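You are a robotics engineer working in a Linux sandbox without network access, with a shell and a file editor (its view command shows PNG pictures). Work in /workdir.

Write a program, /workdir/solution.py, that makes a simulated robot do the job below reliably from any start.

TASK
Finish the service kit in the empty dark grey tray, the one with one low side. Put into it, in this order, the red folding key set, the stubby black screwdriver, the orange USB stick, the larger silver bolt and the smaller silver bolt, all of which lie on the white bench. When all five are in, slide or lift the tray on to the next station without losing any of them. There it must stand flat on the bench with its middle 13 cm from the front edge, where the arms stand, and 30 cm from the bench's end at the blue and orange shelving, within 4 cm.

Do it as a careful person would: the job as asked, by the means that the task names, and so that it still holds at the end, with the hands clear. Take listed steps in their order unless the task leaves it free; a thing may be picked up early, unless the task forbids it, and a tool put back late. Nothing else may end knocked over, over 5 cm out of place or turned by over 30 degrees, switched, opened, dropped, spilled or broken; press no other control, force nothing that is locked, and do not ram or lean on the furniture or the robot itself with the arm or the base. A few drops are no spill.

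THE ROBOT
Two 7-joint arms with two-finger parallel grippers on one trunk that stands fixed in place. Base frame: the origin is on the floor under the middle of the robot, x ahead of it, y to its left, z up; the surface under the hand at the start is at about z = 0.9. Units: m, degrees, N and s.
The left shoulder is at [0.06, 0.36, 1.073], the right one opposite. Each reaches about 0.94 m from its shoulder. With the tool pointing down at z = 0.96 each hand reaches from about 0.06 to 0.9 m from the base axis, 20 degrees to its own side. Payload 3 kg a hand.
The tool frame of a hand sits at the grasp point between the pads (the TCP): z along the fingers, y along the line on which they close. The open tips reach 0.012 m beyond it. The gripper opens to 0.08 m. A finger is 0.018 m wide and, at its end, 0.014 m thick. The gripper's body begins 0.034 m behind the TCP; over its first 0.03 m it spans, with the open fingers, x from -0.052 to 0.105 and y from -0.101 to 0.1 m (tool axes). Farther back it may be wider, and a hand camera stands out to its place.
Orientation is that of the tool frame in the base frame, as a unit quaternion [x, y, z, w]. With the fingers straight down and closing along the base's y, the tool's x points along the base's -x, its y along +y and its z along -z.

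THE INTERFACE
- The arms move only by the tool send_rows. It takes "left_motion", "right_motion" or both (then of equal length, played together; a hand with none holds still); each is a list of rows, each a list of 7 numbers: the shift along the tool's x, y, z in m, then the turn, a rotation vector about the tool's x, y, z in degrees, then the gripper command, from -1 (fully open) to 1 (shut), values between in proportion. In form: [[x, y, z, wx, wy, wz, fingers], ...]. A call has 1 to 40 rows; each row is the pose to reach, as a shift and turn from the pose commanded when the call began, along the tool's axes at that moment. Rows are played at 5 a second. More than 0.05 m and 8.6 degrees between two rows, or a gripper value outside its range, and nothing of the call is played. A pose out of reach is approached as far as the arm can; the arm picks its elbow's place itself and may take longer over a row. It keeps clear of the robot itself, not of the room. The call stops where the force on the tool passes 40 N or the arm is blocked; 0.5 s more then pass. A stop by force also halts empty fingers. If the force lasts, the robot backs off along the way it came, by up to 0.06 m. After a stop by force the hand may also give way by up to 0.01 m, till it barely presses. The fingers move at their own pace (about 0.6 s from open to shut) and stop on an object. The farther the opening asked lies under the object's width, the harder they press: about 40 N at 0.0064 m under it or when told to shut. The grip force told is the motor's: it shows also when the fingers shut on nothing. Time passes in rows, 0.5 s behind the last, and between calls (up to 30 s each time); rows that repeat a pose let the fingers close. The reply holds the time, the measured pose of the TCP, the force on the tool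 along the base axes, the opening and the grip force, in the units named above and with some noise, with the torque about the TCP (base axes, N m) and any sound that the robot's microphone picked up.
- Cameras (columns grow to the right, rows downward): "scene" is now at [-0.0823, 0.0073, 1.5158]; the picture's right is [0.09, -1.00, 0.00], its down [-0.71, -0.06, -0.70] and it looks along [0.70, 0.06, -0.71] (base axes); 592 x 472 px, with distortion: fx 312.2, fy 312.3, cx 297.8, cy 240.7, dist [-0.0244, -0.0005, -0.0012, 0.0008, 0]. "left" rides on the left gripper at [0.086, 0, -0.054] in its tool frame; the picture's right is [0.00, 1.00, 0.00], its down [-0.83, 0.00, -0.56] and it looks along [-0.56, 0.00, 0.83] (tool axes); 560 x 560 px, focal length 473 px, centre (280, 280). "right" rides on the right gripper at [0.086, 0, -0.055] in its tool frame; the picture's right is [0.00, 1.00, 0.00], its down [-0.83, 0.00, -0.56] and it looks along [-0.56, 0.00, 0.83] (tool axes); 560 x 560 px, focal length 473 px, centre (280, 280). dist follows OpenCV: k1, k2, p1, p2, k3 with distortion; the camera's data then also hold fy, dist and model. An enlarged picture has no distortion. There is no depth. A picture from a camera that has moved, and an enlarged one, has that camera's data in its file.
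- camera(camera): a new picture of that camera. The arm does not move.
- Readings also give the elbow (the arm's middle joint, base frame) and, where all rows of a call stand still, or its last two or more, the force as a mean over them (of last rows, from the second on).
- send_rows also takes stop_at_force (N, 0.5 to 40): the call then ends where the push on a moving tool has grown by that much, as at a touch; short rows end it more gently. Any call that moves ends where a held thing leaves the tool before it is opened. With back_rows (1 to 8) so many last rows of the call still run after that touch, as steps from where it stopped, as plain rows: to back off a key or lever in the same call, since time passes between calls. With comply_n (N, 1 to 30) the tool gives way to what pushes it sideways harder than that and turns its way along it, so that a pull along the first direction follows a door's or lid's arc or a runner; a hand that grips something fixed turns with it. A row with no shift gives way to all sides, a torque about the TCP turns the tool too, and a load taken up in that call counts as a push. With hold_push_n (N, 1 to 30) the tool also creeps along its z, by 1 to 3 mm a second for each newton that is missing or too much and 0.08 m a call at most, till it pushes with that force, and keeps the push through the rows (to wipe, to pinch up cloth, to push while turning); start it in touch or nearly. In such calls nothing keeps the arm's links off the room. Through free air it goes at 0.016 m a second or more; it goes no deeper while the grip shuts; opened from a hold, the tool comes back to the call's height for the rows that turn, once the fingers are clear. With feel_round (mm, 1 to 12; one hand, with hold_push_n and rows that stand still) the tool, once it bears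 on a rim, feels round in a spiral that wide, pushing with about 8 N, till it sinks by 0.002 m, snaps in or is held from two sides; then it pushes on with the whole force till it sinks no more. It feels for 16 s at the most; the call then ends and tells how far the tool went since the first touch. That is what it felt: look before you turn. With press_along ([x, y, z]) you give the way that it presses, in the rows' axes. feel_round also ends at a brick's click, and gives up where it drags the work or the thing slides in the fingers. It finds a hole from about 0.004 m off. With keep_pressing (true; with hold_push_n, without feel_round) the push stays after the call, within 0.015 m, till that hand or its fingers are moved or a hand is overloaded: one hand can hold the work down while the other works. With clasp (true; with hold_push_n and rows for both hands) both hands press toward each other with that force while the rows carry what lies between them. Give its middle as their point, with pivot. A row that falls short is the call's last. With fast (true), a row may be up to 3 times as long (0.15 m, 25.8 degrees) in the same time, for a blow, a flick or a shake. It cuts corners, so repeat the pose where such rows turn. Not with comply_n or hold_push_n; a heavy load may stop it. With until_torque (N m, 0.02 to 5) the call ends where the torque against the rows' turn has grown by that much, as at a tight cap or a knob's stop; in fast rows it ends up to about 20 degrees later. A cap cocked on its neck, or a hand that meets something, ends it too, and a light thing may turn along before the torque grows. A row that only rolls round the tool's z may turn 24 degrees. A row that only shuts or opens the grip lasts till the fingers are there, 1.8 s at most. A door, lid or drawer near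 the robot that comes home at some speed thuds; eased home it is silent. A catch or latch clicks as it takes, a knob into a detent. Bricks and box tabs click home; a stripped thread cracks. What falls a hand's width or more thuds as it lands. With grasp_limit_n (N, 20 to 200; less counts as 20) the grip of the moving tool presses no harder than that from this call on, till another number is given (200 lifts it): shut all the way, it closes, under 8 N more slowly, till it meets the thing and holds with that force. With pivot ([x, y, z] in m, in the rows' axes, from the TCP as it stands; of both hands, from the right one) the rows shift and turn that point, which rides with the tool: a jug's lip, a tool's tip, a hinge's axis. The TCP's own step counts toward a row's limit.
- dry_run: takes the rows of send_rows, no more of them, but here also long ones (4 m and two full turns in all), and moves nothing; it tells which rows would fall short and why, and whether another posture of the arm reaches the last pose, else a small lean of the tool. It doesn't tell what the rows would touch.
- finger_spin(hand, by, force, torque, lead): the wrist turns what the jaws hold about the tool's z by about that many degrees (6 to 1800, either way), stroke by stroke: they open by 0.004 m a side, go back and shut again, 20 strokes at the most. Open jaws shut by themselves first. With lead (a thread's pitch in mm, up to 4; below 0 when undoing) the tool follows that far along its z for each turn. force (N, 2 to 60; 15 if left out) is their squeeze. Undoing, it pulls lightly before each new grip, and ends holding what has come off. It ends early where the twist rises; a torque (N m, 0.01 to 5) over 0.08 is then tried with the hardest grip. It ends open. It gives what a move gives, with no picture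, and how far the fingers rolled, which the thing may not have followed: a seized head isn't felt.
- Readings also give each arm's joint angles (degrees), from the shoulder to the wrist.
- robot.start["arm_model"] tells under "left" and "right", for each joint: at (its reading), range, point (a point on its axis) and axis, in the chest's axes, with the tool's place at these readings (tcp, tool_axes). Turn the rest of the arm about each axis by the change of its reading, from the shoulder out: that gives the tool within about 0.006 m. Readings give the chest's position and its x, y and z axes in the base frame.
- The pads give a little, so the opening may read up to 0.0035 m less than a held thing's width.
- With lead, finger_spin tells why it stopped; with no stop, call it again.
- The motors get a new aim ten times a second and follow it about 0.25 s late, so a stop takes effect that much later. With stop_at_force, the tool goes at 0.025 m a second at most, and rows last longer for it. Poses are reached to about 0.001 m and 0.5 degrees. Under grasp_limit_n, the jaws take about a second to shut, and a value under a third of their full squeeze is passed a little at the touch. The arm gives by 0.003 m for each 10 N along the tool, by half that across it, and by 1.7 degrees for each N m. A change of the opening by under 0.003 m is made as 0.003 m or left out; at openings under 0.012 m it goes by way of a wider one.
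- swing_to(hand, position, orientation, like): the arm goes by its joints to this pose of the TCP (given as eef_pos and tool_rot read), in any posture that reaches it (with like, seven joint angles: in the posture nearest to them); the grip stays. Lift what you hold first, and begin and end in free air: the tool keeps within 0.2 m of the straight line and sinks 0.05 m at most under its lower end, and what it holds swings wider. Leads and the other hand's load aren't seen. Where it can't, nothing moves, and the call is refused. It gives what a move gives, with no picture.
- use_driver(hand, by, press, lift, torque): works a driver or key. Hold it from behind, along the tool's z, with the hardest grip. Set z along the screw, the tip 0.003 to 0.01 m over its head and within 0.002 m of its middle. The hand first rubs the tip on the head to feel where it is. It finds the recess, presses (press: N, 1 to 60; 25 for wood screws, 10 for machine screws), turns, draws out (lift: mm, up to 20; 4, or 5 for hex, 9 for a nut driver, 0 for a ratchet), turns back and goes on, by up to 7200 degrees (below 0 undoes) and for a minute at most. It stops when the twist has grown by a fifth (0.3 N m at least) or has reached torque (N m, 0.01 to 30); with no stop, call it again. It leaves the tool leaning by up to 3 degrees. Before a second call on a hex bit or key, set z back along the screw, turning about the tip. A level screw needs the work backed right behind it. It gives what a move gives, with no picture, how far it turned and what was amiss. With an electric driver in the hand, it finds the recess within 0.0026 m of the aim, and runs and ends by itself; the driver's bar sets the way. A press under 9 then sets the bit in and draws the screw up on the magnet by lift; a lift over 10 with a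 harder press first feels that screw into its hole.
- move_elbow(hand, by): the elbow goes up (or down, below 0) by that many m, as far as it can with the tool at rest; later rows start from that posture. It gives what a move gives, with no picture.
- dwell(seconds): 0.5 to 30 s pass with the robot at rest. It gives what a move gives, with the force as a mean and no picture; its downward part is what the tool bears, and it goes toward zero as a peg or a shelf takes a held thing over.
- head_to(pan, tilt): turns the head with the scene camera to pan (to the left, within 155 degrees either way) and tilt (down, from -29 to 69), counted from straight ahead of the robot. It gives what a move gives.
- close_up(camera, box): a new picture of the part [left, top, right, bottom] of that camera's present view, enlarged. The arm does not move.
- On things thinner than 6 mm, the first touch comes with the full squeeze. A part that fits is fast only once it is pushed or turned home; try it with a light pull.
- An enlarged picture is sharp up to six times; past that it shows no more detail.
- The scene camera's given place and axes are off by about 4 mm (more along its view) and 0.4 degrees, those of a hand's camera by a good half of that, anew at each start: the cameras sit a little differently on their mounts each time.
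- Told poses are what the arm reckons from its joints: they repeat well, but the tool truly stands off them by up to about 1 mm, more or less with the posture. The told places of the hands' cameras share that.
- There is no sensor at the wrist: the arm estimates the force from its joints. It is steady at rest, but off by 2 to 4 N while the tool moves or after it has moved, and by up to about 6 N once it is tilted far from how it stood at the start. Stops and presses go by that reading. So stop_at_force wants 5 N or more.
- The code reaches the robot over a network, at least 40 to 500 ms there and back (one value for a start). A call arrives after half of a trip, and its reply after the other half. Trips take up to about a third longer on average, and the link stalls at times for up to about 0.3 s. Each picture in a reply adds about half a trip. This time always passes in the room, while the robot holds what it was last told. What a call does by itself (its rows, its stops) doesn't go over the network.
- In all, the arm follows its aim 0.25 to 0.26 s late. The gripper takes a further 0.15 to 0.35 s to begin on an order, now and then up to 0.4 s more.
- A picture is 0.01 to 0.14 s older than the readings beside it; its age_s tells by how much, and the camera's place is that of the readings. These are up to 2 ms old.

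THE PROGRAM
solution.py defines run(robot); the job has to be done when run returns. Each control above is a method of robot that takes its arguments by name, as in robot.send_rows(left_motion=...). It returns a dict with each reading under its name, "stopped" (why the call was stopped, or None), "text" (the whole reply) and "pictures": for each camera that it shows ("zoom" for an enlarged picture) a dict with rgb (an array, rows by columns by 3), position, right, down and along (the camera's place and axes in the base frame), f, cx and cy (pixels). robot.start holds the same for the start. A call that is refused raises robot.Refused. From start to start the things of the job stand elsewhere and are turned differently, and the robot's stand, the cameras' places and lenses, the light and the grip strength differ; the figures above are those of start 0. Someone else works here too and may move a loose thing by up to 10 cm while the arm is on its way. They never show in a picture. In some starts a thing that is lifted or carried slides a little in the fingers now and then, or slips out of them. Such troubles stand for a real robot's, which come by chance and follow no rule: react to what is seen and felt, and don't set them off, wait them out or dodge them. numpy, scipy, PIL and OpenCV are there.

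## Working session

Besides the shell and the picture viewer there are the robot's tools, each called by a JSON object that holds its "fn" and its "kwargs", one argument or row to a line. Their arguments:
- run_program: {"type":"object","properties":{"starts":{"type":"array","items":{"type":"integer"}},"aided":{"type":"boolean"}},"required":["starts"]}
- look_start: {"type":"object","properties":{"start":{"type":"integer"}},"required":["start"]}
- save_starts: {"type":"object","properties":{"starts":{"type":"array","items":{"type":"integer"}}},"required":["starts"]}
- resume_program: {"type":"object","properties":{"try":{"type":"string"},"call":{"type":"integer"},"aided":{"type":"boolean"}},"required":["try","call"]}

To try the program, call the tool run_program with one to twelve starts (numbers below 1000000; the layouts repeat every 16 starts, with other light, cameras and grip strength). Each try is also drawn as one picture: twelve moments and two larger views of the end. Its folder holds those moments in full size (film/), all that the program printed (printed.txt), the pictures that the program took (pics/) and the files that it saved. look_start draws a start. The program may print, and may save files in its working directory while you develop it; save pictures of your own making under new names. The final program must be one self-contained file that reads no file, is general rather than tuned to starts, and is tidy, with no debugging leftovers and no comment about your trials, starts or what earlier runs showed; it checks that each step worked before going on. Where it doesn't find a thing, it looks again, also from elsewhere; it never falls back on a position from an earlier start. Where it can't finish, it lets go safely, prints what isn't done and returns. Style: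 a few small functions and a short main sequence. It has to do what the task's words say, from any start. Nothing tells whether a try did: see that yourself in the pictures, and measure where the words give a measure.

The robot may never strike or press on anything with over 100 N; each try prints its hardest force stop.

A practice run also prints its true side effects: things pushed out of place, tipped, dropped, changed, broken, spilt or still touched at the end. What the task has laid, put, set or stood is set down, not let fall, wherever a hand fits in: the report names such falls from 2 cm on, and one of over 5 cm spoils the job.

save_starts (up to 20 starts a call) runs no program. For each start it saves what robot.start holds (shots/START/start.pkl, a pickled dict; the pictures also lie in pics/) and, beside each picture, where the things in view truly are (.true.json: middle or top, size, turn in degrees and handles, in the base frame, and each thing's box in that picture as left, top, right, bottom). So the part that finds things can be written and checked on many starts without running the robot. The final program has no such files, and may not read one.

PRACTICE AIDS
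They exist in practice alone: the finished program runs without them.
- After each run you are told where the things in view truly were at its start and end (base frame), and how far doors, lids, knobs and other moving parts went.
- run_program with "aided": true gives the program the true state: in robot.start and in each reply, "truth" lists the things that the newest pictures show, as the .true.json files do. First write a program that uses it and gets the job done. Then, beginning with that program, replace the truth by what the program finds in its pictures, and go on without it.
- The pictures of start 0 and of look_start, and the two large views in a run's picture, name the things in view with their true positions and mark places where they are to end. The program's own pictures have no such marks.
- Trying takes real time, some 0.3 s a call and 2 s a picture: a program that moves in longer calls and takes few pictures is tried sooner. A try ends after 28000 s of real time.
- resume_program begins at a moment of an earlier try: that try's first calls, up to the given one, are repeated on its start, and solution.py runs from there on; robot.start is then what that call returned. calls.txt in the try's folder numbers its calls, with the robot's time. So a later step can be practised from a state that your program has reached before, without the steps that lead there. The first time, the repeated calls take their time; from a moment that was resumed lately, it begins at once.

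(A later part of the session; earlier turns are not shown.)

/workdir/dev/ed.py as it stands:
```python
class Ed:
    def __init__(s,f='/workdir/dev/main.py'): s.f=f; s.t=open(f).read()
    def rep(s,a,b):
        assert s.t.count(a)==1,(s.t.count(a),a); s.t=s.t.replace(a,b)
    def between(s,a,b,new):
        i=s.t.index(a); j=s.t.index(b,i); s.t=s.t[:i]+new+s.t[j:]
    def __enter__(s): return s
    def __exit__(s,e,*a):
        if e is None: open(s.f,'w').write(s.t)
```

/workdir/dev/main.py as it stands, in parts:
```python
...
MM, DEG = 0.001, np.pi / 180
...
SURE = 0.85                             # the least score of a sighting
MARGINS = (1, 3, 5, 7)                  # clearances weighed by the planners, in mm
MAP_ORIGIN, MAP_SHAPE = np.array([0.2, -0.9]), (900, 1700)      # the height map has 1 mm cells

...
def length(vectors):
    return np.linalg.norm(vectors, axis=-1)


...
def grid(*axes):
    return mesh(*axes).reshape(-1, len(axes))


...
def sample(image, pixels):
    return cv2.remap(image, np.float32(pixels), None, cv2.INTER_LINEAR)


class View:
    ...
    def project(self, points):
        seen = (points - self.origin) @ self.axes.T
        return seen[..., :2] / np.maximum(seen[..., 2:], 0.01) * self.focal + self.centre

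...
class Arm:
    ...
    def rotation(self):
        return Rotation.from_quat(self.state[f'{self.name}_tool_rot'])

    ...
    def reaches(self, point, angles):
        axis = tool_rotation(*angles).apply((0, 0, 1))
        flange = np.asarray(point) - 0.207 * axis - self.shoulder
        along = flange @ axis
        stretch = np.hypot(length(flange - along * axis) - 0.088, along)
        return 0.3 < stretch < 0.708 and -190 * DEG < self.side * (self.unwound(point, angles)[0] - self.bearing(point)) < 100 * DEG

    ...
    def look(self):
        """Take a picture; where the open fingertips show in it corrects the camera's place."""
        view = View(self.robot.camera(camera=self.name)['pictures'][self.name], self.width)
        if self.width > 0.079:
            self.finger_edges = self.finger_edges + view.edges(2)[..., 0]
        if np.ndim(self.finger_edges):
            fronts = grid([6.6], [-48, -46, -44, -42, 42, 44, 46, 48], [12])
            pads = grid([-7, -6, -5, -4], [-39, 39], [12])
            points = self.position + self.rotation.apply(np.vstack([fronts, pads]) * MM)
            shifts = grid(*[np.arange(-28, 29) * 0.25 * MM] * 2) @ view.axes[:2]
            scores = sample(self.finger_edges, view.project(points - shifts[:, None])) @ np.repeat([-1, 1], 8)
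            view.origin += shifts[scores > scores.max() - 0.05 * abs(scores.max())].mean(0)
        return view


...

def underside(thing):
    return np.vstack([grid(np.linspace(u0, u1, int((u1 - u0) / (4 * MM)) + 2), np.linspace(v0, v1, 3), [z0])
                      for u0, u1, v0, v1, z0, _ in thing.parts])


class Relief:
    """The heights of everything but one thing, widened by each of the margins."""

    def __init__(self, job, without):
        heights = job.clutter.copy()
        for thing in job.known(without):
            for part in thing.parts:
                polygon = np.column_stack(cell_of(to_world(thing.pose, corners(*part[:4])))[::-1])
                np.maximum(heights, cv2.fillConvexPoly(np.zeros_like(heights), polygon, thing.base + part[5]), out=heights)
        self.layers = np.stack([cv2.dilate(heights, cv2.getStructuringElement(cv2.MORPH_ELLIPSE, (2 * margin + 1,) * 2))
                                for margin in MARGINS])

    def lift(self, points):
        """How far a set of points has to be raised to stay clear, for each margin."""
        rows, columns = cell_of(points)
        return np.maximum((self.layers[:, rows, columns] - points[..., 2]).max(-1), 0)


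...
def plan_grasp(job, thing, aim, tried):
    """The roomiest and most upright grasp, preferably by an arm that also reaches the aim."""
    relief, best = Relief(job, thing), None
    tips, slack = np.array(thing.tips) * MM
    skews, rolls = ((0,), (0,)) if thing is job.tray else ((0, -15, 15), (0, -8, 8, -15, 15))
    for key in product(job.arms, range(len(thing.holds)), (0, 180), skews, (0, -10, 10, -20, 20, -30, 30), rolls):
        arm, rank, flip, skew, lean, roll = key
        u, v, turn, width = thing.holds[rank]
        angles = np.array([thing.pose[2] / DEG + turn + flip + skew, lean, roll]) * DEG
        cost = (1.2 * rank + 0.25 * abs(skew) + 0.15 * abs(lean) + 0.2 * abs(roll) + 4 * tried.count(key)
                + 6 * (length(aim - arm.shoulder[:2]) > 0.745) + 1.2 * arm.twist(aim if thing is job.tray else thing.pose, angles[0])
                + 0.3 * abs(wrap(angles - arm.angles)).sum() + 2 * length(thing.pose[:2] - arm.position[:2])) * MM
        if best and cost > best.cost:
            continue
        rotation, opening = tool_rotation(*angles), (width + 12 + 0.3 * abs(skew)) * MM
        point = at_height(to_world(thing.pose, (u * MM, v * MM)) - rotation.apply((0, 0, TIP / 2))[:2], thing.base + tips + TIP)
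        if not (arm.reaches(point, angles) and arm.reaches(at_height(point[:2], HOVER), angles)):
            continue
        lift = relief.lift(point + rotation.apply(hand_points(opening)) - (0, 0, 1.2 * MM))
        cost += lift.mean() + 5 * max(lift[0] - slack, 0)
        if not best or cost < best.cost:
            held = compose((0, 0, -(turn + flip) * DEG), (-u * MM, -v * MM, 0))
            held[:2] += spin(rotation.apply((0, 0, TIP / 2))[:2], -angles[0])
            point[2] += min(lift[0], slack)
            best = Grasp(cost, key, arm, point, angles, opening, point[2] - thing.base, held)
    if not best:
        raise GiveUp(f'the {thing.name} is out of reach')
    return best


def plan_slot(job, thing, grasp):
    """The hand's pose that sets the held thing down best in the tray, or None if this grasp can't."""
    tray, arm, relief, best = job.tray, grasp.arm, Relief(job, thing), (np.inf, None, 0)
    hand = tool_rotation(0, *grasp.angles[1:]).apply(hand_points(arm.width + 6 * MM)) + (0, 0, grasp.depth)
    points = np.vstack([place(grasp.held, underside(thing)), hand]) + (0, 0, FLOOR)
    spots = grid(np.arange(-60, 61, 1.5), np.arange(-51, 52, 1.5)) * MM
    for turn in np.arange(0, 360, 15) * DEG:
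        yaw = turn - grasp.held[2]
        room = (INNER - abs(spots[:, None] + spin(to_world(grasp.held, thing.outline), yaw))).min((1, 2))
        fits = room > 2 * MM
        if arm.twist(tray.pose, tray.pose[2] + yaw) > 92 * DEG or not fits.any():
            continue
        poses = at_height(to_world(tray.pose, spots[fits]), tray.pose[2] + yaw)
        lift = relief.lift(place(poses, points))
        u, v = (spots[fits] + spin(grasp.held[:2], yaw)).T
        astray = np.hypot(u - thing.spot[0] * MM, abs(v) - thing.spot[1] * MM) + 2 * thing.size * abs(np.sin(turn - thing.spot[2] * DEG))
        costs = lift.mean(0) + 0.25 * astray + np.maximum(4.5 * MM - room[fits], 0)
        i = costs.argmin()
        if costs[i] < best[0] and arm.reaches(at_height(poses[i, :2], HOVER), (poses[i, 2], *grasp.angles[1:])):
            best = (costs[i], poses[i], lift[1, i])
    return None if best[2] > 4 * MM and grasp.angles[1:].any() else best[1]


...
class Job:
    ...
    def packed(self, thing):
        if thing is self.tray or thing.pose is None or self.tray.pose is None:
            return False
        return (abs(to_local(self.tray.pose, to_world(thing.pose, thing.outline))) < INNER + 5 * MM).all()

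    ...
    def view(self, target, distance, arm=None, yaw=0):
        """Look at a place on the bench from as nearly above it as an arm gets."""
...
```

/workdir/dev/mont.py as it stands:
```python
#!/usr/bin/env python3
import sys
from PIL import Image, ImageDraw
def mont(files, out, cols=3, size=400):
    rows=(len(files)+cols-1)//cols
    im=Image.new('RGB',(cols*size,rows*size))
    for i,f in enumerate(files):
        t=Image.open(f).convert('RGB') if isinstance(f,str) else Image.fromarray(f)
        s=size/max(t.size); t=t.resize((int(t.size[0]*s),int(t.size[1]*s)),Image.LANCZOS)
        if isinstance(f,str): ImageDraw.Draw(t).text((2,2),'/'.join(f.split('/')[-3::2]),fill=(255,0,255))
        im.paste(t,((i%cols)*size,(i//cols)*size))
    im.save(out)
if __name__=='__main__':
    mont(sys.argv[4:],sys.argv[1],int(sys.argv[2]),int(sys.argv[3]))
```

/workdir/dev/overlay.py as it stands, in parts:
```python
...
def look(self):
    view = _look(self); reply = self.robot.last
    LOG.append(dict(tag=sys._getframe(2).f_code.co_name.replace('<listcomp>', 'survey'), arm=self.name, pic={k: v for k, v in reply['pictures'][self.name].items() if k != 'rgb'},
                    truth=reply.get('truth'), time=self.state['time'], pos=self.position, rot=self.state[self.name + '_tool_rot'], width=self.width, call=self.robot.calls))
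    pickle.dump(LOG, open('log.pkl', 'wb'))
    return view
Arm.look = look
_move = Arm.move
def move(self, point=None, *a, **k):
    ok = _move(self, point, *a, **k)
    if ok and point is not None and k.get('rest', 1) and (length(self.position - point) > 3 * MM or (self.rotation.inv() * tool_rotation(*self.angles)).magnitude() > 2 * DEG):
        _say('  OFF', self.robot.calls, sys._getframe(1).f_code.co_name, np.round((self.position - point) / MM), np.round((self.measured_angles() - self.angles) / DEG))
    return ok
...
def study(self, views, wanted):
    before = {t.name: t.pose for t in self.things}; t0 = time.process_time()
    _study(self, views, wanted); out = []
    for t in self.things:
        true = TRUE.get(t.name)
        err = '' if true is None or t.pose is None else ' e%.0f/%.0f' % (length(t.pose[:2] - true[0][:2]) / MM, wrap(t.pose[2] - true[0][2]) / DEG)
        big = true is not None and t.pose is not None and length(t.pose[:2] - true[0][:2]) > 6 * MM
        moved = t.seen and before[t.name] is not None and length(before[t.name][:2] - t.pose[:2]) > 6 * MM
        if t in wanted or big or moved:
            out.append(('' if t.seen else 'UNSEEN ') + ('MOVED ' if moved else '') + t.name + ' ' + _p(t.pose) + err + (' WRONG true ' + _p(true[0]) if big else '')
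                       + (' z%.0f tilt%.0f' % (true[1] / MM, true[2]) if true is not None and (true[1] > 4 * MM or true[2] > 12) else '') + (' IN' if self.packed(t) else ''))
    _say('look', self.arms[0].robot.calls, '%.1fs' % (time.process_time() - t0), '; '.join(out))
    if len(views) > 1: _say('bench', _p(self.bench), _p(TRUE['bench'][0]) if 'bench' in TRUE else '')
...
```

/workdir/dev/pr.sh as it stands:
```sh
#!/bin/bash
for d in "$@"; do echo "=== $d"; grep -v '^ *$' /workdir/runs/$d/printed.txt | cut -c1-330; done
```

```bash
cd /workdir; cat > /tmp/e1.py <<'EOF'
import sys; sys.path.insert(0,'/workdir/dev')
from ed import Ed
with Ed() as e:
    e.between("            fronts = grid([6.6]", "        return view\n", '''            fronts = grid([6], [-50, -48, -46, -44, 44, 46, 48, 50], [12])
            pads = grid([-7, -6, -5, -4], [-40, 40], [12])
            points = self.position + self.rotation.apply(np.vstack([fronts, pads]) * MM)
            across = np.arange(-18, 19) * 0.4 * MM
            shifts = grid(across, across, np.arange(-13, 9) * 1.2 * MM) @ view.axes
            scores = sample(self.finger_edges, view.project(points - shifts[:, None])) @ np.repeat([-1, 1], 8)
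            view.origin += shifts[scores >= scores.max() - 0.08 * abs(scores.max())].mean(0)
''')
    e.rep("return 0.3 < stretch < 0.708", "return 0.25 < stretch < 0.708")
    e.rep("MARGINS = (1, 3, 5, 7)                  # clearances weighed by the planners, in mm\n",
          "MARGINS = (1, 3, 5, 7)                  # clearances in mm, and what each weighs with the planners\nWEIGHTS = np.array([0.4, 0.3, 0.2, 0.1])\n")
    e.rep("cost += lift.mean() + 5", "cost += WEIGHTS @ lift + 5")
    e.rep("costs = lift.mean(0) + 0.25", "costs = WEIGHTS @ lift + 0.25")
    e.between("def underside(", "class Relief", '''def underside(thing):
    """Points on the lower side of a thing's parts; round parts rise toward their flanks."""
    return np.array([(u, v, z0 + bool(thing.bevel) * abs(v - (v0 + v1) / 2) * 0.7)
                     for u0, u1, v0, v1, z0, _ in thing.parts
                     for u, v in grid(np.linspace(u0, u1, int((u1 - u0) / (4 * MM)) + 2), np.linspace(v0, v1, 3))])


''')
with Ed('/workdir/dev/overlay.py') as e:
    e.rep("big = true is not None and t.pose is not None and length(t.pose[:2] - true[0][:2]) > 6 * MM", "big = true is not None and t.seen and length(t.pose[:2] - true[0][:2]) > 7 * MM")
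    e.rep("length(before[t.name][:2] - t.pose[:2]) > 6 * MM", "length(before[t.name][:2] - t.pose[:2]) > 10 * MM")
    e.rep("        moved = t.seen and", "        moved = t.seen and t is not self.tray and not self.packed(t) and before[t.name] is not None and length(before[t.name][:2] - t.pose[:2]) > 10 * MM or t is self.tray and t.seen and")
    e.rep("length(self.position - point) > 3 * MM", "length(self.position - point) > 5 * MM")
    e.rep("(true[1] > 4 * MM or true[2] > 12)", "(true[1] > 4 * MM or true[2] > 12 and t.name not in ('USB stick', 'screwdriver'))")
EOF
python3 /tmp/e1.py; cat > dev/br.sh <<'EOF'
#!/bin/bash
# brief report: anomalies only
for d in /workdir/runs/$1*; do echo "=== $(basename $d)"; grep -v '^ *$' $d/printed.txt | grep -E 'STOP|OFF|TEXT|UNSEEN|WRONG|MOVED [^t]|tray off|Done|Not done|None|Error|File|cannot' | cut -c1-260 | head -${2:-14}; done
EOF
chmod +x dev/br.sh; cat dev/main.py dev/overlay.py > solution.py; python3 -c "import solution"
```

```text
(no output)
```

{"fn": "run_program", "kwargs": {
  "starts": [202,208,211,212,214,215],
  "aided": true
}}

```text
start 202: the program ran to its end; ended at 262 s after 109 calls; force stops 0; side effects: none; picture: runs/009_start202/film.png
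truly, at the start (base frame, m): folding key set middle [0.536, -0.198, 0.908], turned -60.0 degrees; catch tray middle [0.452, 0.081, 0.916], turned 4.0 degrees; stubby screwdriver middle [0.539, -0.448, 0.916], turned 118.0 degrees; usb stick middle [0.726, 0.115, 0.904], turned -70.0 degrees; large bolt middle [0.602, -0.274, 0.907], turned 129.0 degrees; bench front strip top [0.505, -0.22, 0.9], turned -90.0 degrees; thin folding key middle [0.533, -0.209, 0.912], turned to -0.0 degrees (shut 0.0, open 180.0); middle folding key middle [0.539, -0.206, 0.912], turned to -0.0 degrees (shut 0.0, open 180.0); thick folding key middle [0.545, -0.203, 0.912], turned to -0.0 degrees (shut 0.0, open 180.0); fibreboard offcut middle [0.703, 0.214, 0.903], turned -125.0 degrees; motor plug middle [0.863, -0.352, 0.96], turned -92.0 degrees; hex key middle [0.77, 0.38, 0.902], turned -110.0 degrees; fibreboard offcut middle [0.823, 0.162, 0.903], turned -70.0 degrees; yellow cube middle [0.75, 0.022, 0.915], turned -102.0 degrees; marker pen middle [0.7, 0.49, 0.909], turned -78.0 degrees; green cube middle [0.75, -0.072, 0.915], turned -100.0 degrees
truly, at the end (base frame, m): folding key set middle [0.452, 0.33, 0.91], turned -87.0 degrees; catch tray middle [0.502, 0.329, 0.916], turned 3.0 degrees; stubby screwdriver middle [0.546, 0.331, 0.919], turned -86.0 degrees; usb stick middle [0.498, 0.327, 0.907], turned -87.0 degrees; large bolt middle [0.498, 0.296, 0.909], turned -87.0 degrees; small bolt middle [0.492, 0.364, 0.907], turned 92.0 degrees; bench front strip top [0.505, -0.22, 0.9], turned -90.0 degrees; thick folding key middle [0.458, 0.322, 0.915], turned to -0.0 degrees (shut 0.0, open 180.0); middle folding key middle [0.451, 0.322, 0.915], turned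 to -0.0 degrees (shut 0.0, open 180.0); thin folding key middle [0.445, 0.321, 0.915], turned to -0.0 degrees (shut 0.0, open 180.0); fibreboard offcut middle [0.703, 0.214, 0.903], turned -125.0 degrees; marker pen middle [0.7, 0.49, 0.909], turned -78.0 degrees; fibreboard offcut middle [0.823, 0.162, 0.903], turned -70.0 degrees; yellow cube middle [0.75, 0.022, 0.915], turned -102.0 degrees; red cube middle [0.75, -0.025, 0.915], turned -89.0 degrees; blue cube middle [0.808, 0.022, 0.915], turned -87.0 degrees
truly, parts that move: thin folding key turns from 0 (shut) to 180 (open) degrees: -0 at the start, -0 to -0 on the way, -0 at the end; middle folding key turns from 0 (shut) to 180 (open) degrees: -0 at the start, -0 to -0 on the way, -0 at the end; thick folding key turns from 0 (shut) to 180 (open) degrees: -0 at the start, -0 to -0 on the way, -0 at the end

start 208: the program ran to its end; ended at 279 s after 143 calls; force stops 0; side effects: none; picture: runs/009_start208/film.png
truly, at the start (base frame, m): folding key set middle [0.662, -0.235, 0.908], turned -14.0 degrees; catch tray middle [0.489, -0.02, 0.916], turned -10.0 degrees; stubby screwdriver middle [0.517, -0.275, 0.916], turned -158.0 degrees; usb stick middle [0.776, 0.115, 0.904], turned -70.0 degrees; large bolt middle [0.653, -0.122, 0.907], turned -107.0 degrees; small bolt middle [0.561, 0.249, 0.905], turned 98.0 degrees; bench front strip top [0.555, -0.22, 0.9], turned -90.0 degrees; thick folding key middle [0.672, -0.231, 0.912], turned to -0.0 degrees (shut 0.0, open 180.0); middle folding key middle [0.67, -0.238, 0.912], turned to -0.0 degrees (shut 0.0, open 180.0); thin folding key middle [0.668, -0.244, 0.912], turned to -0.0 degrees (shut 0.0, open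 180.0); fibreboard offcut middle [0.753, 0.213, 0.903], turned -125.0 degrees; hex key middle [0.82, 0.38, 0.902], turned -110.0 degrees; marker pen middle [0.75, 0.49, 0.909], turned -78.0 degrees; green cube middle [0.8, -0.072, 0.915], turned -100.0 degrees; red cube middle [0.8, -0.025, 0.915], turned -89.0 degrees; fibreboard offcut middle [0.873, 0.161, 0.903], turned -70.0 degrees
truly, at the end (base frame, m): folding key set middle [0.504, 0.336, 0.91], turned 80.0 degrees; catch tray middle [0.553, 0.329, 0.916], turned -10.0 degrees; stubby screwdriver middle [0.594, 0.322, 0.919], turned -100.0 degrees; usb stick middle [0.547, 0.309, 0.907], turned -100.0 degrees; large bolt middle [0.543, 0.293, 0.914], turned -98.0 degrees; small bolt middle [0.55, 0.364, 0.907], turned 81.0 degrees; bench front strip top [0.555, -0.22, 0.9], turned -90.0 degrees; thin folding key middle [0.513, 0.343, 0.915], turned to -0.0 degrees (shut 0.0, open 180.0); middle folding key middle [0.507, 0.344, 0.915], turned to -0.0 degrees (shut 0.0, open 180.0); thick folding key middle [0.499, 0.345, 0.915], turned to -0.0 degrees (shut 0.0, open 180.0); fibreboard offcut middle [0.753, 0.213, 0.903], turned -125.0 degrees; hex key middle [0.82, 0.38, 0.902], turned -110.0 degrees; marker pen middle [0.75, 0.49, 0.909], turned -78.0 degrees; fibreboard offcut middle [0.873, 0.161, 0.903], turned -70.0 degrees; yellow cube middle [0.8, 0.022, 0.915], turned -102.0 degrees; blue cube middle [0.858, 0.022, 0.915], turned -87.0 degrees
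truly, parts that move: thick folding key turns from 0 (shut) to 180 (open) degrees: -0 at the start, -0 to -0 on the way, -0 at the end; middle folding key turns from 0 (shut) to 180 (open) degrees: -0 at the start, -0 to -0 on the way, -0 at the end; thin folding key turns from 0 (shut) to 180 (open) degrees: -0 at the start, -0 to -0 on the way, -0 at the end

start 211: the program ran to its end; ended at 321 s after 155 calls; force stops 0; side effects: none; picture: runs/009_start211/film.png
truly, at the start (base frame, m): folding key set middle [0.57, -0.347, 0.908], turned -9.0 degrees; catch tray middle [0.507, -0.016, 0.916], turned -141.0 degrees; stubby screwdriver middle [0.539, -0.286, 0.916], turned 178.0 degrees; usb stick middle [0.726, 0.115, 0.904], turned -70.0 degrees; large bolt middle [0.479, -0.204, 0.907], turned -169.0 degrees; bench front strip top [0.505, -0.22, 0.9], turned -90.0 degrees; thick folding key middle [0.579, -0.342, 0.912], turned to -0.0 degrees (shut 0.0, open 180.0); middle folding key middle [0.578, -0.349, 0.912], turned to -0.0 degrees (shut 0.0, open 180.0); thin folding key middle [0.577, -0.355, 0.912], turned to -0.0 degrees (shut 0.0, open 180.0); motor plug middle [0.863, -0.352, 0.96], turned -92.0 degrees; fibreboard offcut middle [0.703, 0.213, 0.903], turned -125.0 degrees; green cube middle [0.75, -0.072, 0.915], turned -100.0 degrees; hex key middle [0.77, 0.38, 0.902], turned -110.0 degrees; marker pen middle [0.7, 0.49, 0.909], turned -78.0 degrees; green cube middle [0.808, -0.072, 0.915], turned -85.0 degrees; red cube middle [0.75, -0.025, 0.915], turned -89.0 degrees
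truly, at the end (base frame, m): folding key set middle [0.541, 0.358, 0.91], turned 129.0 degrees; catch tray middle [0.501, 0.329, 0.916], turned -141.0 degrees; stubby screwdriver middle [0.468, 0.303, 0.919], turned -49.0 degrees; usb stick middle [0.5, 0.329, 0.907], turned -50.0 degrees; large bolt middle [0.521, 0.31, 0.909], turned -52.0 degrees; small bolt middle [0.485, 0.36, 0.907], turned 128.0 degrees; bench front strip top [0.505, -0.22, 0.9], turned -90.0 degrees; thick folding key middle [0.531, 0.361, 0.915], turned to -0.0 degrees (shut 0.0, open 180.0); middle folding key middle [0.537, 0.366, 0.915], turned to -0.0 degrees (shut 0.0, open 180.0); thin folding key middle [0.541, 0.37, 0.915], turned to -0.0 degrees (shut 0.0, open 180.0); fibreboard offcut middle [0.703, 0.213, 0.903], turned -125.0 degrees; marker pen middle [0.7, 0.49, 0.909], turned -78.0 degrees; fibreboard offcut middle [0.823, 0.161, 0.903], turned -70.0 degrees; yellow cube middle [0.75, 0.022, 0.915], turned -102.0 degrees; red cube middle [0.75, -0.025, 0.915], turned -89.0 degrees; blue cube middle [0.808, 0.022, 0.915], turned -87.0 degrees
truly, parts that move: thick folding key turns from 0 (shut) to 180 (open) degrees: -0 at the start, -0 to -0 on the way, -0 at the end; middle folding key turns from 0 (shut) to 180 (open) degrees: -0 at the start, -0 to -0 on the way, -0 at the end; thin folding key turns from 0 (shut) to 180 (open) degrees: -0 at the start, -0 to -0 on the way, -0 at the end; top pedestal drawer slides from 0 (shut) to 455 (open) mm: 0 at the start, 0 to 0 on the way, 0 at the end

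start 212: the program ran to its end; ended at 310 s after 141 calls; force stops 0; side effects: none; picture: runs/009_start212/film.png
truly, at the start (base frame, m): folding key set middle [0.552, -0.219, 0.908], turned 70.0 degrees; catch tray middle [0.597, 0.197, 0.916], turned 74.0 degrees; stubby screwdriver middle [0.575, -0.368, 0.916], turned -35.0 degrees; usb stick middle [0.826, 0.115, 0.904], turned -70.0 degrees; large bolt middle [0.702, -0.118, 0.907], turned -105.0 degrees; small bolt middle [0.644, 0.358, 0.905], turned 83.0 degrees; bench front strip top [0.605, -0.22, 0.9], turned -90.0 degrees; thin folding key middle [0.562, -0.214, 0.912], turned to -0.0 degrees (shut 0.0, open 180.0); middle folding key middle [0.556, -0.212, 0.912], turned to -0.0 degrees (shut 0.0, open 180.0); thick folding key middle [0.549, -0.209, 0.912], turned to -0.0 degrees (shut 0.0, open 180.0); fibreboard offcut middle [0.803, 0.213, 0.903], turned -125.0 degrees; green cube middle [0.85, -0.072, 0.915], turned -100.0 degrees
truly, at the end (base frame, m): folding key set middle [0.589, 0.285, 0.91], turned 164.0 degrees; catch tray middle [0.6, 0.332, 0.916], turned 74.0 degrees; stubby screwdriver middle [0.61, 0.354, 0.919], turned -16.0 degrees; usb stick middle [0.599, 0.314, 0.915], turned 164.0 degrees; large bolt middle [0.628, 0.315, 0.909], turned -15.0 degrees; small bolt middle [0.628, 0.305, 0.911], turned 140.0 degrees; bench front strip top [0.605, -0.22, 0.9], turned -90.0 degrees; thin folding key middle [0.583, 0.295, 0.915], turned to -0.0 degrees (shut 0.0, open 180.0); middle folding key middle [0.582, 0.289, 0.915], turned to -0.0 degrees (shut 0.0, open 180.0); thick folding key middle [0.579, 0.282, 0.915], turned to -0.0 degrees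 (shut 0.0, open 180.0); fibreboard offcut middle [0.803, 0.213, 0.903], turned -125.0 degrees; hex key middle [0.87, 0.38, 0.902], turned -110.0 degrees; marker pen middle [0.8, 0.49, 0.909], turned -78.0 degrees; fibreboard offcut middle [0.923, 0.161, 0.903], turned -70.0 degrees; yellow cube middle [0.85, 0.022, 0.915], turned -102.0 degrees; blue cube middle [0.908, 0.022, 0.915], turned -87.0 degrees
truly, parts that move: thin folding key turns from 0 (shut) to 180 (open) degrees: -0 at the start, -0 to -0 on the way, -0 at the end; middle folding key turns from 0 (shut) to 180 (open) degrees: -0 at the start, -0 to -0 on the way, -0 at the end; thick folding key turns from 0 (shut) to 180 (open) degrees: -0 at the start, -0 to -0 on the way, -0 at the end; top pedestal drawer slides from 0 (shut) to 455 (open) mm: 0 at the start, 0 to 0 on the way, 0 at the end

start 214: the program ran to its end; ended at 281 s after 119 calls; force stops 0; side effects: none; picture: runs/009_start214/film.png
truly, at the start (base frame, m): folding key set middle [0.406, -0.09, 0.908], turned -114.0 degrees; catch tray middle [0.524, 0.077, 0.916], turned 64.0 degrees; stubby screwdriver middle [0.553, -0.326, 0.916], turned -123.0 degrees; usb stick middle [0.726, 0.115, 0.904], turned -70.0 degrees; large bolt middle [0.445, -0.168, 0.907], turned -68.0 degrees; small bolt middle [0.417, 0.287, 0.905], turned -84.0 degrees; bench front strip top [0.505, -0.22, 0.9], turned -90.0 degrees; fibreboard offcut middle [0.703, 0.213, 0.903], turned -125.0 degrees; hex key middle [0.77, 0.38, 0.902], turned -110.0 degrees; marker pen middle [0.7, 0.49, 0.909], turned -78.0 degrees; thick folding key middle [0.408, -0.1, 0.912], turned to -0.0 degrees (shut 0.0, open 180.0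); middle folding key middle [0.401, -0.097, 0.912], turned to -0.0 degrees (shut 0.0, open 180.0); thin folding key middle [0.396, -0.094, 0.912], turned to -0.0 degrees (shut 0.0, open 180.0); fibreboard offcut middle [0.823, 0.161, 0.903], turned -70.0 degrees; green cube middle [0.75, -0.072, 0.915], turned -100.0 degrees; red cube middle [0.75, -0.025, 0.915], turned -89.0 degrees
truly, at the end (base frame, m): folding key set middle [0.483, 0.287, 0.91], turned 153.0 degrees; catch tray middle [0.504, 0.332, 0.916], turned 64.0 degrees; stubby screwdriver middle [0.524, 0.37, 0.919], turned 152.0 degrees; usb stick middle [0.489, 0.339, 0.907], turned 154.0 degrees; large bolt middle [0.527, 0.307, 0.909], turned -25.0 degrees; small bolt middle [0.472, 0.339, 0.912], turned -28.0 degrees; bench front strip top [0.505, -0.22, 0.9], turned -90.0 degrees; thin folding key middle [0.479, 0.297, 0.915], turned to -0.0 degrees (shut 0.0, open 180.0); middle folding key middle [0.476, 0.292, 0.915], turned to -0.0 degrees (shut 0.0, open 180.0); thick folding key middle [0.473, 0.285, 0.915], turned to -0.0 degrees (shut 0.0, open 180.0); fibreboard offcut middle [0.703, 0.213, 0.903], turned -125.0 degrees; hex key middle [0.77, 0.38, 0.902], turned -110.0 degrees; marker pen middle [0.7, 0.49, 0.909], turned -78.0 degrees; fibreboard offcut middle [0.823, 0.161, 0.903], turned -70.0 degrees; yellow cube middle [0.75, 0.022, 0.915], turned -102.0 degrees; blue cube middle [0.808, 0.022, 0.915], turned -87.0 degrees
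truly, parts that move: thick folding key turns from 0 (shut) to 180 (open) degrees: -0 at the start, -0 to -0 on the way, -0 at the end; middle folding key turns from 0 (shut) to 180 (open) degrees: -0 at the start, -0 to -0 on the way, -0 at the end; thin folding key turns from 0 (shut) to 180 (open) degrees: -0 at the start, -0 to -0 on the way, -0 at the end

start 215: the program ran to its end; ended at 240 s after 110 calls; force stops 0; side effects: none; picture: runs/009_start215/film.png
truly, at the start (base frame, m): folding key set middle [0.63, -0.085, 0.908], turned 174.0 degrees; catch tray middle [0.536, 0.038, 0.916], turned -2.0 degrees; stubby screwdriver middle [0.475, -0.356, 0.916], turned -49.0 degrees; usb stick middle [0.776, 0.165, 0.904], turned -70.0 degrees; large bolt middle [0.654, -0.254, 0.907], turned 136.0 degrees; small bolt middle [0.674, 0.395, 0.905], turned 71.0 degrees; bench front strip top [0.555, -0.17, 0.9], turned -90.0 degrees; thick folding key middle [0.621, -0.09, 0.912], turned to -0.0 degrees (shut 0.0, open 180.0); middle folding key middle [0.621, -0.083, 0.912], turned to -0.0 degrees (shut 0.0, open 180.0); thin folding key middle [0.622, -0.077, 0.912], turned to -0.0 degrees (shut 0.0, open 180.0); fibreboard offcut middle [0.753, 0.263, 0.903], turned -125.0 degrees; yellow cube middle [0.8, 0.072, 0.915], turned -102.0 degrees; fibreboard offcut middle [0.873, 0.211, 0.903], turned -70.0 degrees; hex key middle [0.82, 0.43, 0.902], turned -110.0 degrees; red cube middle [0.8, 0.025, 0.915], turned -89.0 degrees; blue cube middle [0.858, 0.072, 0.915], turned -87.0 degrees
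truly, at the end (base frame, m): folding key set middle [0.503, 0.375, 0.91], turned 87.0 degrees; catch tray middle [0.554, 0.376, 0.916], turned -2.0 degrees; stubby screwdriver middle [0.595, 0.374, 0.919], turned 87.0 degrees; usb stick middle [0.552, 0.392, 0.907], turned -92.0 degrees; large bolt middle [0.55, 0.407, 0.914], turned -93.0 degrees; small bolt middle [0.543, 0.341, 0.907], turned -93.0 degrees; bench front strip top [0.555, -0.17, 0.9], turned -90.0 degrees; thin folding key middle [0.511, 0.384, 0.915], turned to -0.0 degrees (shut 0.0, open 180.0); middle folding key middle [0.505, 0.384, 0.915], turned to -0.0 degrees (shut 0.0, open 180.0); thick folding key middle [0.498, 0.384, 0.915], turned to -0.0 degrees (shut 0.0, open 180.0); fibreboard offcut middle [0.753, 0.263, 0.903], turned -125.0 degrees; hex key middle [0.82, 0.43, 0.902], turned -110.0 degrees; marker pen middle [0.75, 0.54, 0.909], turned -78.0 degrees; fibreboard offcut middle [0.873, 0.211, 0.903], turned -70.0 degrees; yellow cube middle [0.8, 0.072, 0.915], turned -102.0 degrees; blue cube middle [0.858, 0.072, 0.915], turned -87.0 degrees
truly, parts that move: thick folding key turns from 0 (shut) to 180 (open) degrees: -0 at the start, -0 to -0 on the way, -0 at the end; middle folding key turns from 0 (shut) to 180 (open) degrees: -0 at the start, -0 to -0 on the way, -0 at the end; thin folding key turns from 0 (shut) to 180 (open) degrees: -0 at the start, -0 to -0 on the way, -0 at the end
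```

```bash
cd /workdir; dev/br.sh 009
```

```text
=== 009_start202
Done: the five things are in the tray, and the tray is at the station.
tray off [ 2. -1.] [('key set', '(-50 4 -90)', 2, 0), ('screwdriver', '(44 19 -89)', 2, 0), ('USB stick', '(-11 -2 0)', 2, 90), ('larger bolt', '(-6 -33 -90)', 2, 0), ('smaller bolt', '(-8 35 89)', 2, 0)]
=== 009_start208
   55   STOP 24 move set_down stopped in row 3 (right hand): the held thing left the tool; the comma [ 620. -187.   62.] [-0.4, 1.1, 1.0] 0.0
   61 look 28 0.6s tray (488 -20 -10) e1/0; UNSEEN key set (620 -187 80) e42/88
   65 look 30 0.4s MOVED key set (648 -219 -8) e0/-0
   77   STOP 37 move rise stopped in row 5 (right hand): the held thing left the tool; the comma [ 648. -219.   61.] [-1.5, 1.7, -0.6] 0.0
   81 look 41 0.8s tray (489 -19 -10) e1/0; UNSEEN key set (648 -219 -8) e4/-3
  138 look 74 0.3s MOVED screwdriver (568 -182 -159) e1/1
  186   STOP 96 move lower stopped in row 16 (left hand): the force on the tool changed by as muc [479. -39.  18.] [-0.5, 1.1, 2.9] 0.0168
  217   STOP 111 move lower stopped in row 15 (right hand): the force on the tool changed by as mu [482. -41.  23.] [-0.6, 0.1, 2.2] 0.0134
Done: the five things are in the tray, and the tray is at the station.
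tray off [ 3. -1.] [('key set', '(-49 -2 90)', 2, 0), ('screwdriver', '(42 20 -90)', 2, 0), ('USB stick', '(-9 -21 0)', 2, 90), ('larger bolt', '(-4 -37 -88)', 2, 19), ('smaller bolt', '(-9 34 91)', 2, 0)]
=== 009_start211
   20 look 14 17.2s tray (506 -14 -141) e2/-0; key set (570 -344 -9) e3/0; screwdriver (557 -285 177) e2/-1; USB stick (720 113 19) e0/-1; larger bolt (765 415 -109) e681/60 WRONG true (479 -204 -169); smaller bolt (463 382 118) e1/1
   55   STOP 23 move rise stopped in row 5 (right hand): the held thing left the tool; the comma [ 586. -348.   60.] [0.8, -2.0, -3.6] 0.0
   60 look 27 0.8s tray (507 -15 -141) e1/-0; UNSEEN key set (570 -346 -9) e1/0
  165 look 81 0.5s larger bolt (765 413 -107) e680/62 WRONG true (479 -204 -169)
  178 look 89 0.6s larger bolt (765 416 -106) e682/63 WRONG true (479 -204 -169)
  192 look 97 0.5s UNSEEN larger bolt (463 382 118) e587/-73
  194 look 99 0.6s larger bolt (461 385 118) e589/-73 WRONG true (479 -204 -169)
  197 look 101 0.5s UNSEEN larger bolt (461 385 118) e589/-73
  213 look 112 14.8s tray (506 -14 -141) e2/0; key set (548 12 129) e1/-0 IN; screwdriver (460 -27 -50) e2/-0 IN; USB stick (502 -18 40) e2/-0 IN; MOVED larger bolt (478 -203 -168) e2/1; MOVED smaller bolt (462 382 117) e1/0
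Done: the five things are in the tray, and the tray is at the station.
tray off [ 1. -1.] [('key set', '(-49 3 -90)', 2, 0), ('screwdriver', '(43 -20 92)', 2, 0), ('USB stick', '(7 -1 -179)', 2, 90), ('larger bolt', '(-4 27 89)', 2, 0), ('smaller bolt', '(-7 -34 -91)', 2, 0)]
=== 009_start212
  133   width 17.2 z 14.7 slot None 0.6s
  148 look 65 1.1s tray (596 196 74) e1/0; UNSEEN USB stick (570 -0 2) e1/0
  182   STOP 78 move lower stopped in row 12 (left hand): the force on the tool changed by as muc [591. 176.  31.] [-0.6, -1.1, 2.2] 0.0172
  201   width 13.6 z 14.0 slot None 0.9s
  216 look 97 1.4s tray (597 197 75) e1/1; UNSEEN larger bolt (568 -9 -103) e3/-1
  283   STOP 124 move lower stopped in row 15 (left hand): the force on the tool changed by as muc [630. 178.  24.] [-0.6, -0.7, 2.5] 0.01
  310 look 141 2.3s tray (599 331 74) e1/0; key set (588 286 164) e1/-0 IN; screwdriver (591 359 -18) e0/-2 IN; USB stick (600 319 -106) e2/-0 IN; larger bolt (629 316 -15) e1/-0 IN; smaller bolt (632 317 158) e12/18 WRONG true (628 305 140) z0 tilt64 IN
Done: the five things are in the tray, and the tray is at the station.
tray off [0. 2.] [('key set', '(-48 -2 90)', 2, 0), ('screwdriver', '(24 16 -90)', 2, 0), ('USB stick', '(-11 -4 -180)', 2, 109), ('larger bolt', '(-9 -32 -89)', 2, 0), ('smaller bolt', '(-18 -34 66)', 0, 64)]
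=== 009_start214
  119 look 48 0.3s UNSEEN screwdriver (564 -310 -123) e80/-7
  123 look 50 0.4s MOVED screwdriver (513 -372 -116) e1/-0
  217   STOP 88 move lower stopped in row 16 (left hand): the force on the tool changed by as muc [541.  60.  21.] [0.9, -1.3, 0.9] 0.0119
  247   STOP 102 move lower stopped in row 15 (left hand): the force on the tool changed by as muc [488.  88.  22.] [1.7, -0.1, 0.0] 0.0084
Done: the five things are in the tray, and the tray is at the station.
tray off [4. 2.] [('key set', '(-50 -1 89)', 2, 0), ('screwdriver', '(42 -21 88)', 2, 0), ('USB stick', '(6 17 -180)', 2, 90), ('larger bolt', '(-12 -32 -89)', -2, 60), ('smaller bolt', '(-8 32 -92)', 0, 65)]
=== 009_start215
Done: the five things are in the tray, and the tray is at the station.
tray off [ 4. -4.] [('key set', '(-51 -3 89)', 2, 0), ('screwdriver', '(41 -20 89)', 2, 0), ('USB stick', '(-9 16 0)', 2, 90), ('larger bolt', '(-5 31 -91)', 2, 23), ('smaller bolt', '(-10 -35 -91)', 2, 0)]
```

```bash
cd /workdir; dev/pr.sh 009_start211 | sed -n '2,3p;26,42p' | cut -c1-220; dev/pr.sh 009_start212 | sed -n '9,42p' | cut -c1-200
```

```text
   20 look 14 17.2s tray (506 -14 -141) e2/-0; key set (570 -344 -9) e3/0; screwdriver (557 -285 177) e2/-1; USB stick (720 113 19) e0/-1; larger bolt (765 415 -109) e681/60 WRONG true (479 -204 -169); smaller bolt (463 
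   20 bench (370 629 1) (370 630 0)
  147   width 17.2 z 13.3 slot (6 0 -180) 0.6s
  156   release 74 z 16.1 width 17.2
  161 look 79 1.0s tray (508 -15 -141) e1/-0; USB stick (503 -20 40) e1/0 IN
  165 look 81 0.5s larger bolt (765 413 -107) e680/62 WRONG true (479 -204 -169)
  165   grasp larger bolt left (0, 180, 0, 0, 0) cost 5.6 depth 16.2 yaw 73 0.1s
  176   grasp larger bolt left (1, 180, 0, 0, 0) cost 5.6 depth 13.5 yaw 73 0.1s
  178 look 89 0.6s larger bolt (765 416 -106) e682/63 WRONG true (479 -204 -169)
  178   grasp larger bolt left (1, 180, 0, 0, 0) cost 5.8 depth 13.5 yaw 74 0.1s
  189   grasp larger bolt left (2, 180, 0, 0, 0) cost 3.9 depth 13.5 yaw 28 0.1s
  192 look 97 0.5s UNSEEN larger bolt (463 382 118) e587/-73
  194 look 99 0.6s larger bolt (461 385 118) e589/-73 WRONG true (479 -204 -169)
  197 look 101 0.5s UNSEEN larger bolt (461 385 118) e589/-73
  213 look 112 14.8s tray (506 -14 -141) e2/0; key set (548 12 129) e1/-0 IN; screwdriver (460 -27 -50) e2/-0 IN; USB stick (502 -18 40) e2/-0 IN; MOVED larger bolt (478 -203 -168) e2/1; MOVED smaller bolt (462 382 117) 
  213 bench (370 629 1) (370 630 0)
  235 look 115 0.4s larger bolt (479 -205 -170) e1/-1
  235   grasp larger bolt right (0, 180, 0, 0, 0) cost 1.0 depth 13.5 yaw 10 0.1s
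  249   width 13.9 z 13.3 slot (-3 31 90) 0.8s
   75 look 30 1.0s tray (596 197 75) e1/1; key set (593 179 164) e2/-1 IN
   88 look 37 1.2s tray (596 196 74) e1/0; key set (585 149 164) e1/-0 IN
   93 look 39 0.4s screwdriver (555 -354 -36) e5/-1
   93   grasp screwdriver left (0, 0, 0, -20, 8) cost 5.4 depth 22.0 yaw -36 0.1s
  102   width 34.4 z 22.6 slot (25 19 -90) 0.3s
  113   release 46 z 25.1 width 34.4
  119 look 51 1.2s tray (596 196 74) e2/0; screwdriver (588 223 -17) e1/-1 IN
  124 look 53 0.3s USB stick (818 113 19) e2/-1
  124   grasp USB stick left (0, 0, 0, -10, 0) cost 3.6 depth 14.6 yaw 19 0.1s
  133   width 17.2 z 14.7 slot None 0.6s
  142   release 60 z 14.9 width 17.2
  148 look 65 1.1s tray (596 196 74) e1/0; UNSEEN USB stick (570 -0 2) e1/0
  156 look 68 0.2s USB stick (572 -0 2) e0/0
  156   grasp USB stick left (0, 0, 0, 0, 0) cost 2.0 depth 13.5 yaw 2 0.1s
  165 look 71 0.3s USB stick (571 -0 2) e0/-0
  165   grasp USB stick left (0, 0, 0, 0, 0) cost 1.1 depth 13.5 yaw 2 0.1s
  173   width 17.2 z 13.2 slot (-21 -0 -180) 0.6s
  182   STOP 78 move lower stopped in row 12 (left hand): the force on the tool changed by as muc [591. 176.  31.] [-0.6, -1.1, 2.2] 0.0172
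  182   release 78 z 31.4 width 17.2
  188 look 83 1.2s tray (596 197 74) e1/0; USB stick (591 179 -105) e3/1 IN
  192 look 85 0.3s larger bolt (702 -116 -104) e2/1
  192   grasp larger bolt left (0, 0, 0, -10, 0) cost 4.0 depth 14.6 yaw -104 0.1s
  201   width 13.6 z 14.0 slot None 0.9s
  210   release 92 z 14.8 width 13.6
  216 look 97 1.4s tray (597 197 75) e1/1; UNSEEN larger bolt (568 -9 -103) e3/-1
  226 look 100 0.4s larger bolt (567 -12 -102) e1/-0
  226   grasp larger bolt left (0, 0, 0, 0, 0) cost 2.9 depth 13.5 yaw -102 0.1s
  236 look 103 0.5s larger bolt (565 -12 -97) e3/5
  236   grasp larger bolt left (0, 0, 0, 0, 0) cost 1.4 depth 13.5 yaw -97 0.1s
  245   width 13.6 z 13.7 slot (-8 -30 -90) 0.8s
  254   release 110 z 16.9 width 13.6
  260 look 115 1.5s tray (596 197 74) e1/0; larger bolt (625 183 -17) e3/-2 IN
  265 look 117 0.5s smaller bolt (643 358 85) e1/2
  265   grasp smaller bolt left (0, 180, 0, 0, 0) cost 2.1 depth 13.5 yaw -95 0.1s
```

```bash
cd /workdir; ls runs/009_start211/pics | head -20; python3 dev/mont.py /tmp/m.png 3 520 $(ls runs/009_start211/pics/*.png | grep -v 000_ | head -6)
```

```text
000_left.json
000_left.png
000_right.json
000_right.png
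000_scene.json
000_scene.png
003_left.json
003_left.png
006_left.json
006_left.png
008_left.json
008_left.png
012_right.json
012_right.png
015_right.json
015_right.png
017_right.json
017_right.png
020_right.json
020_right.png
```

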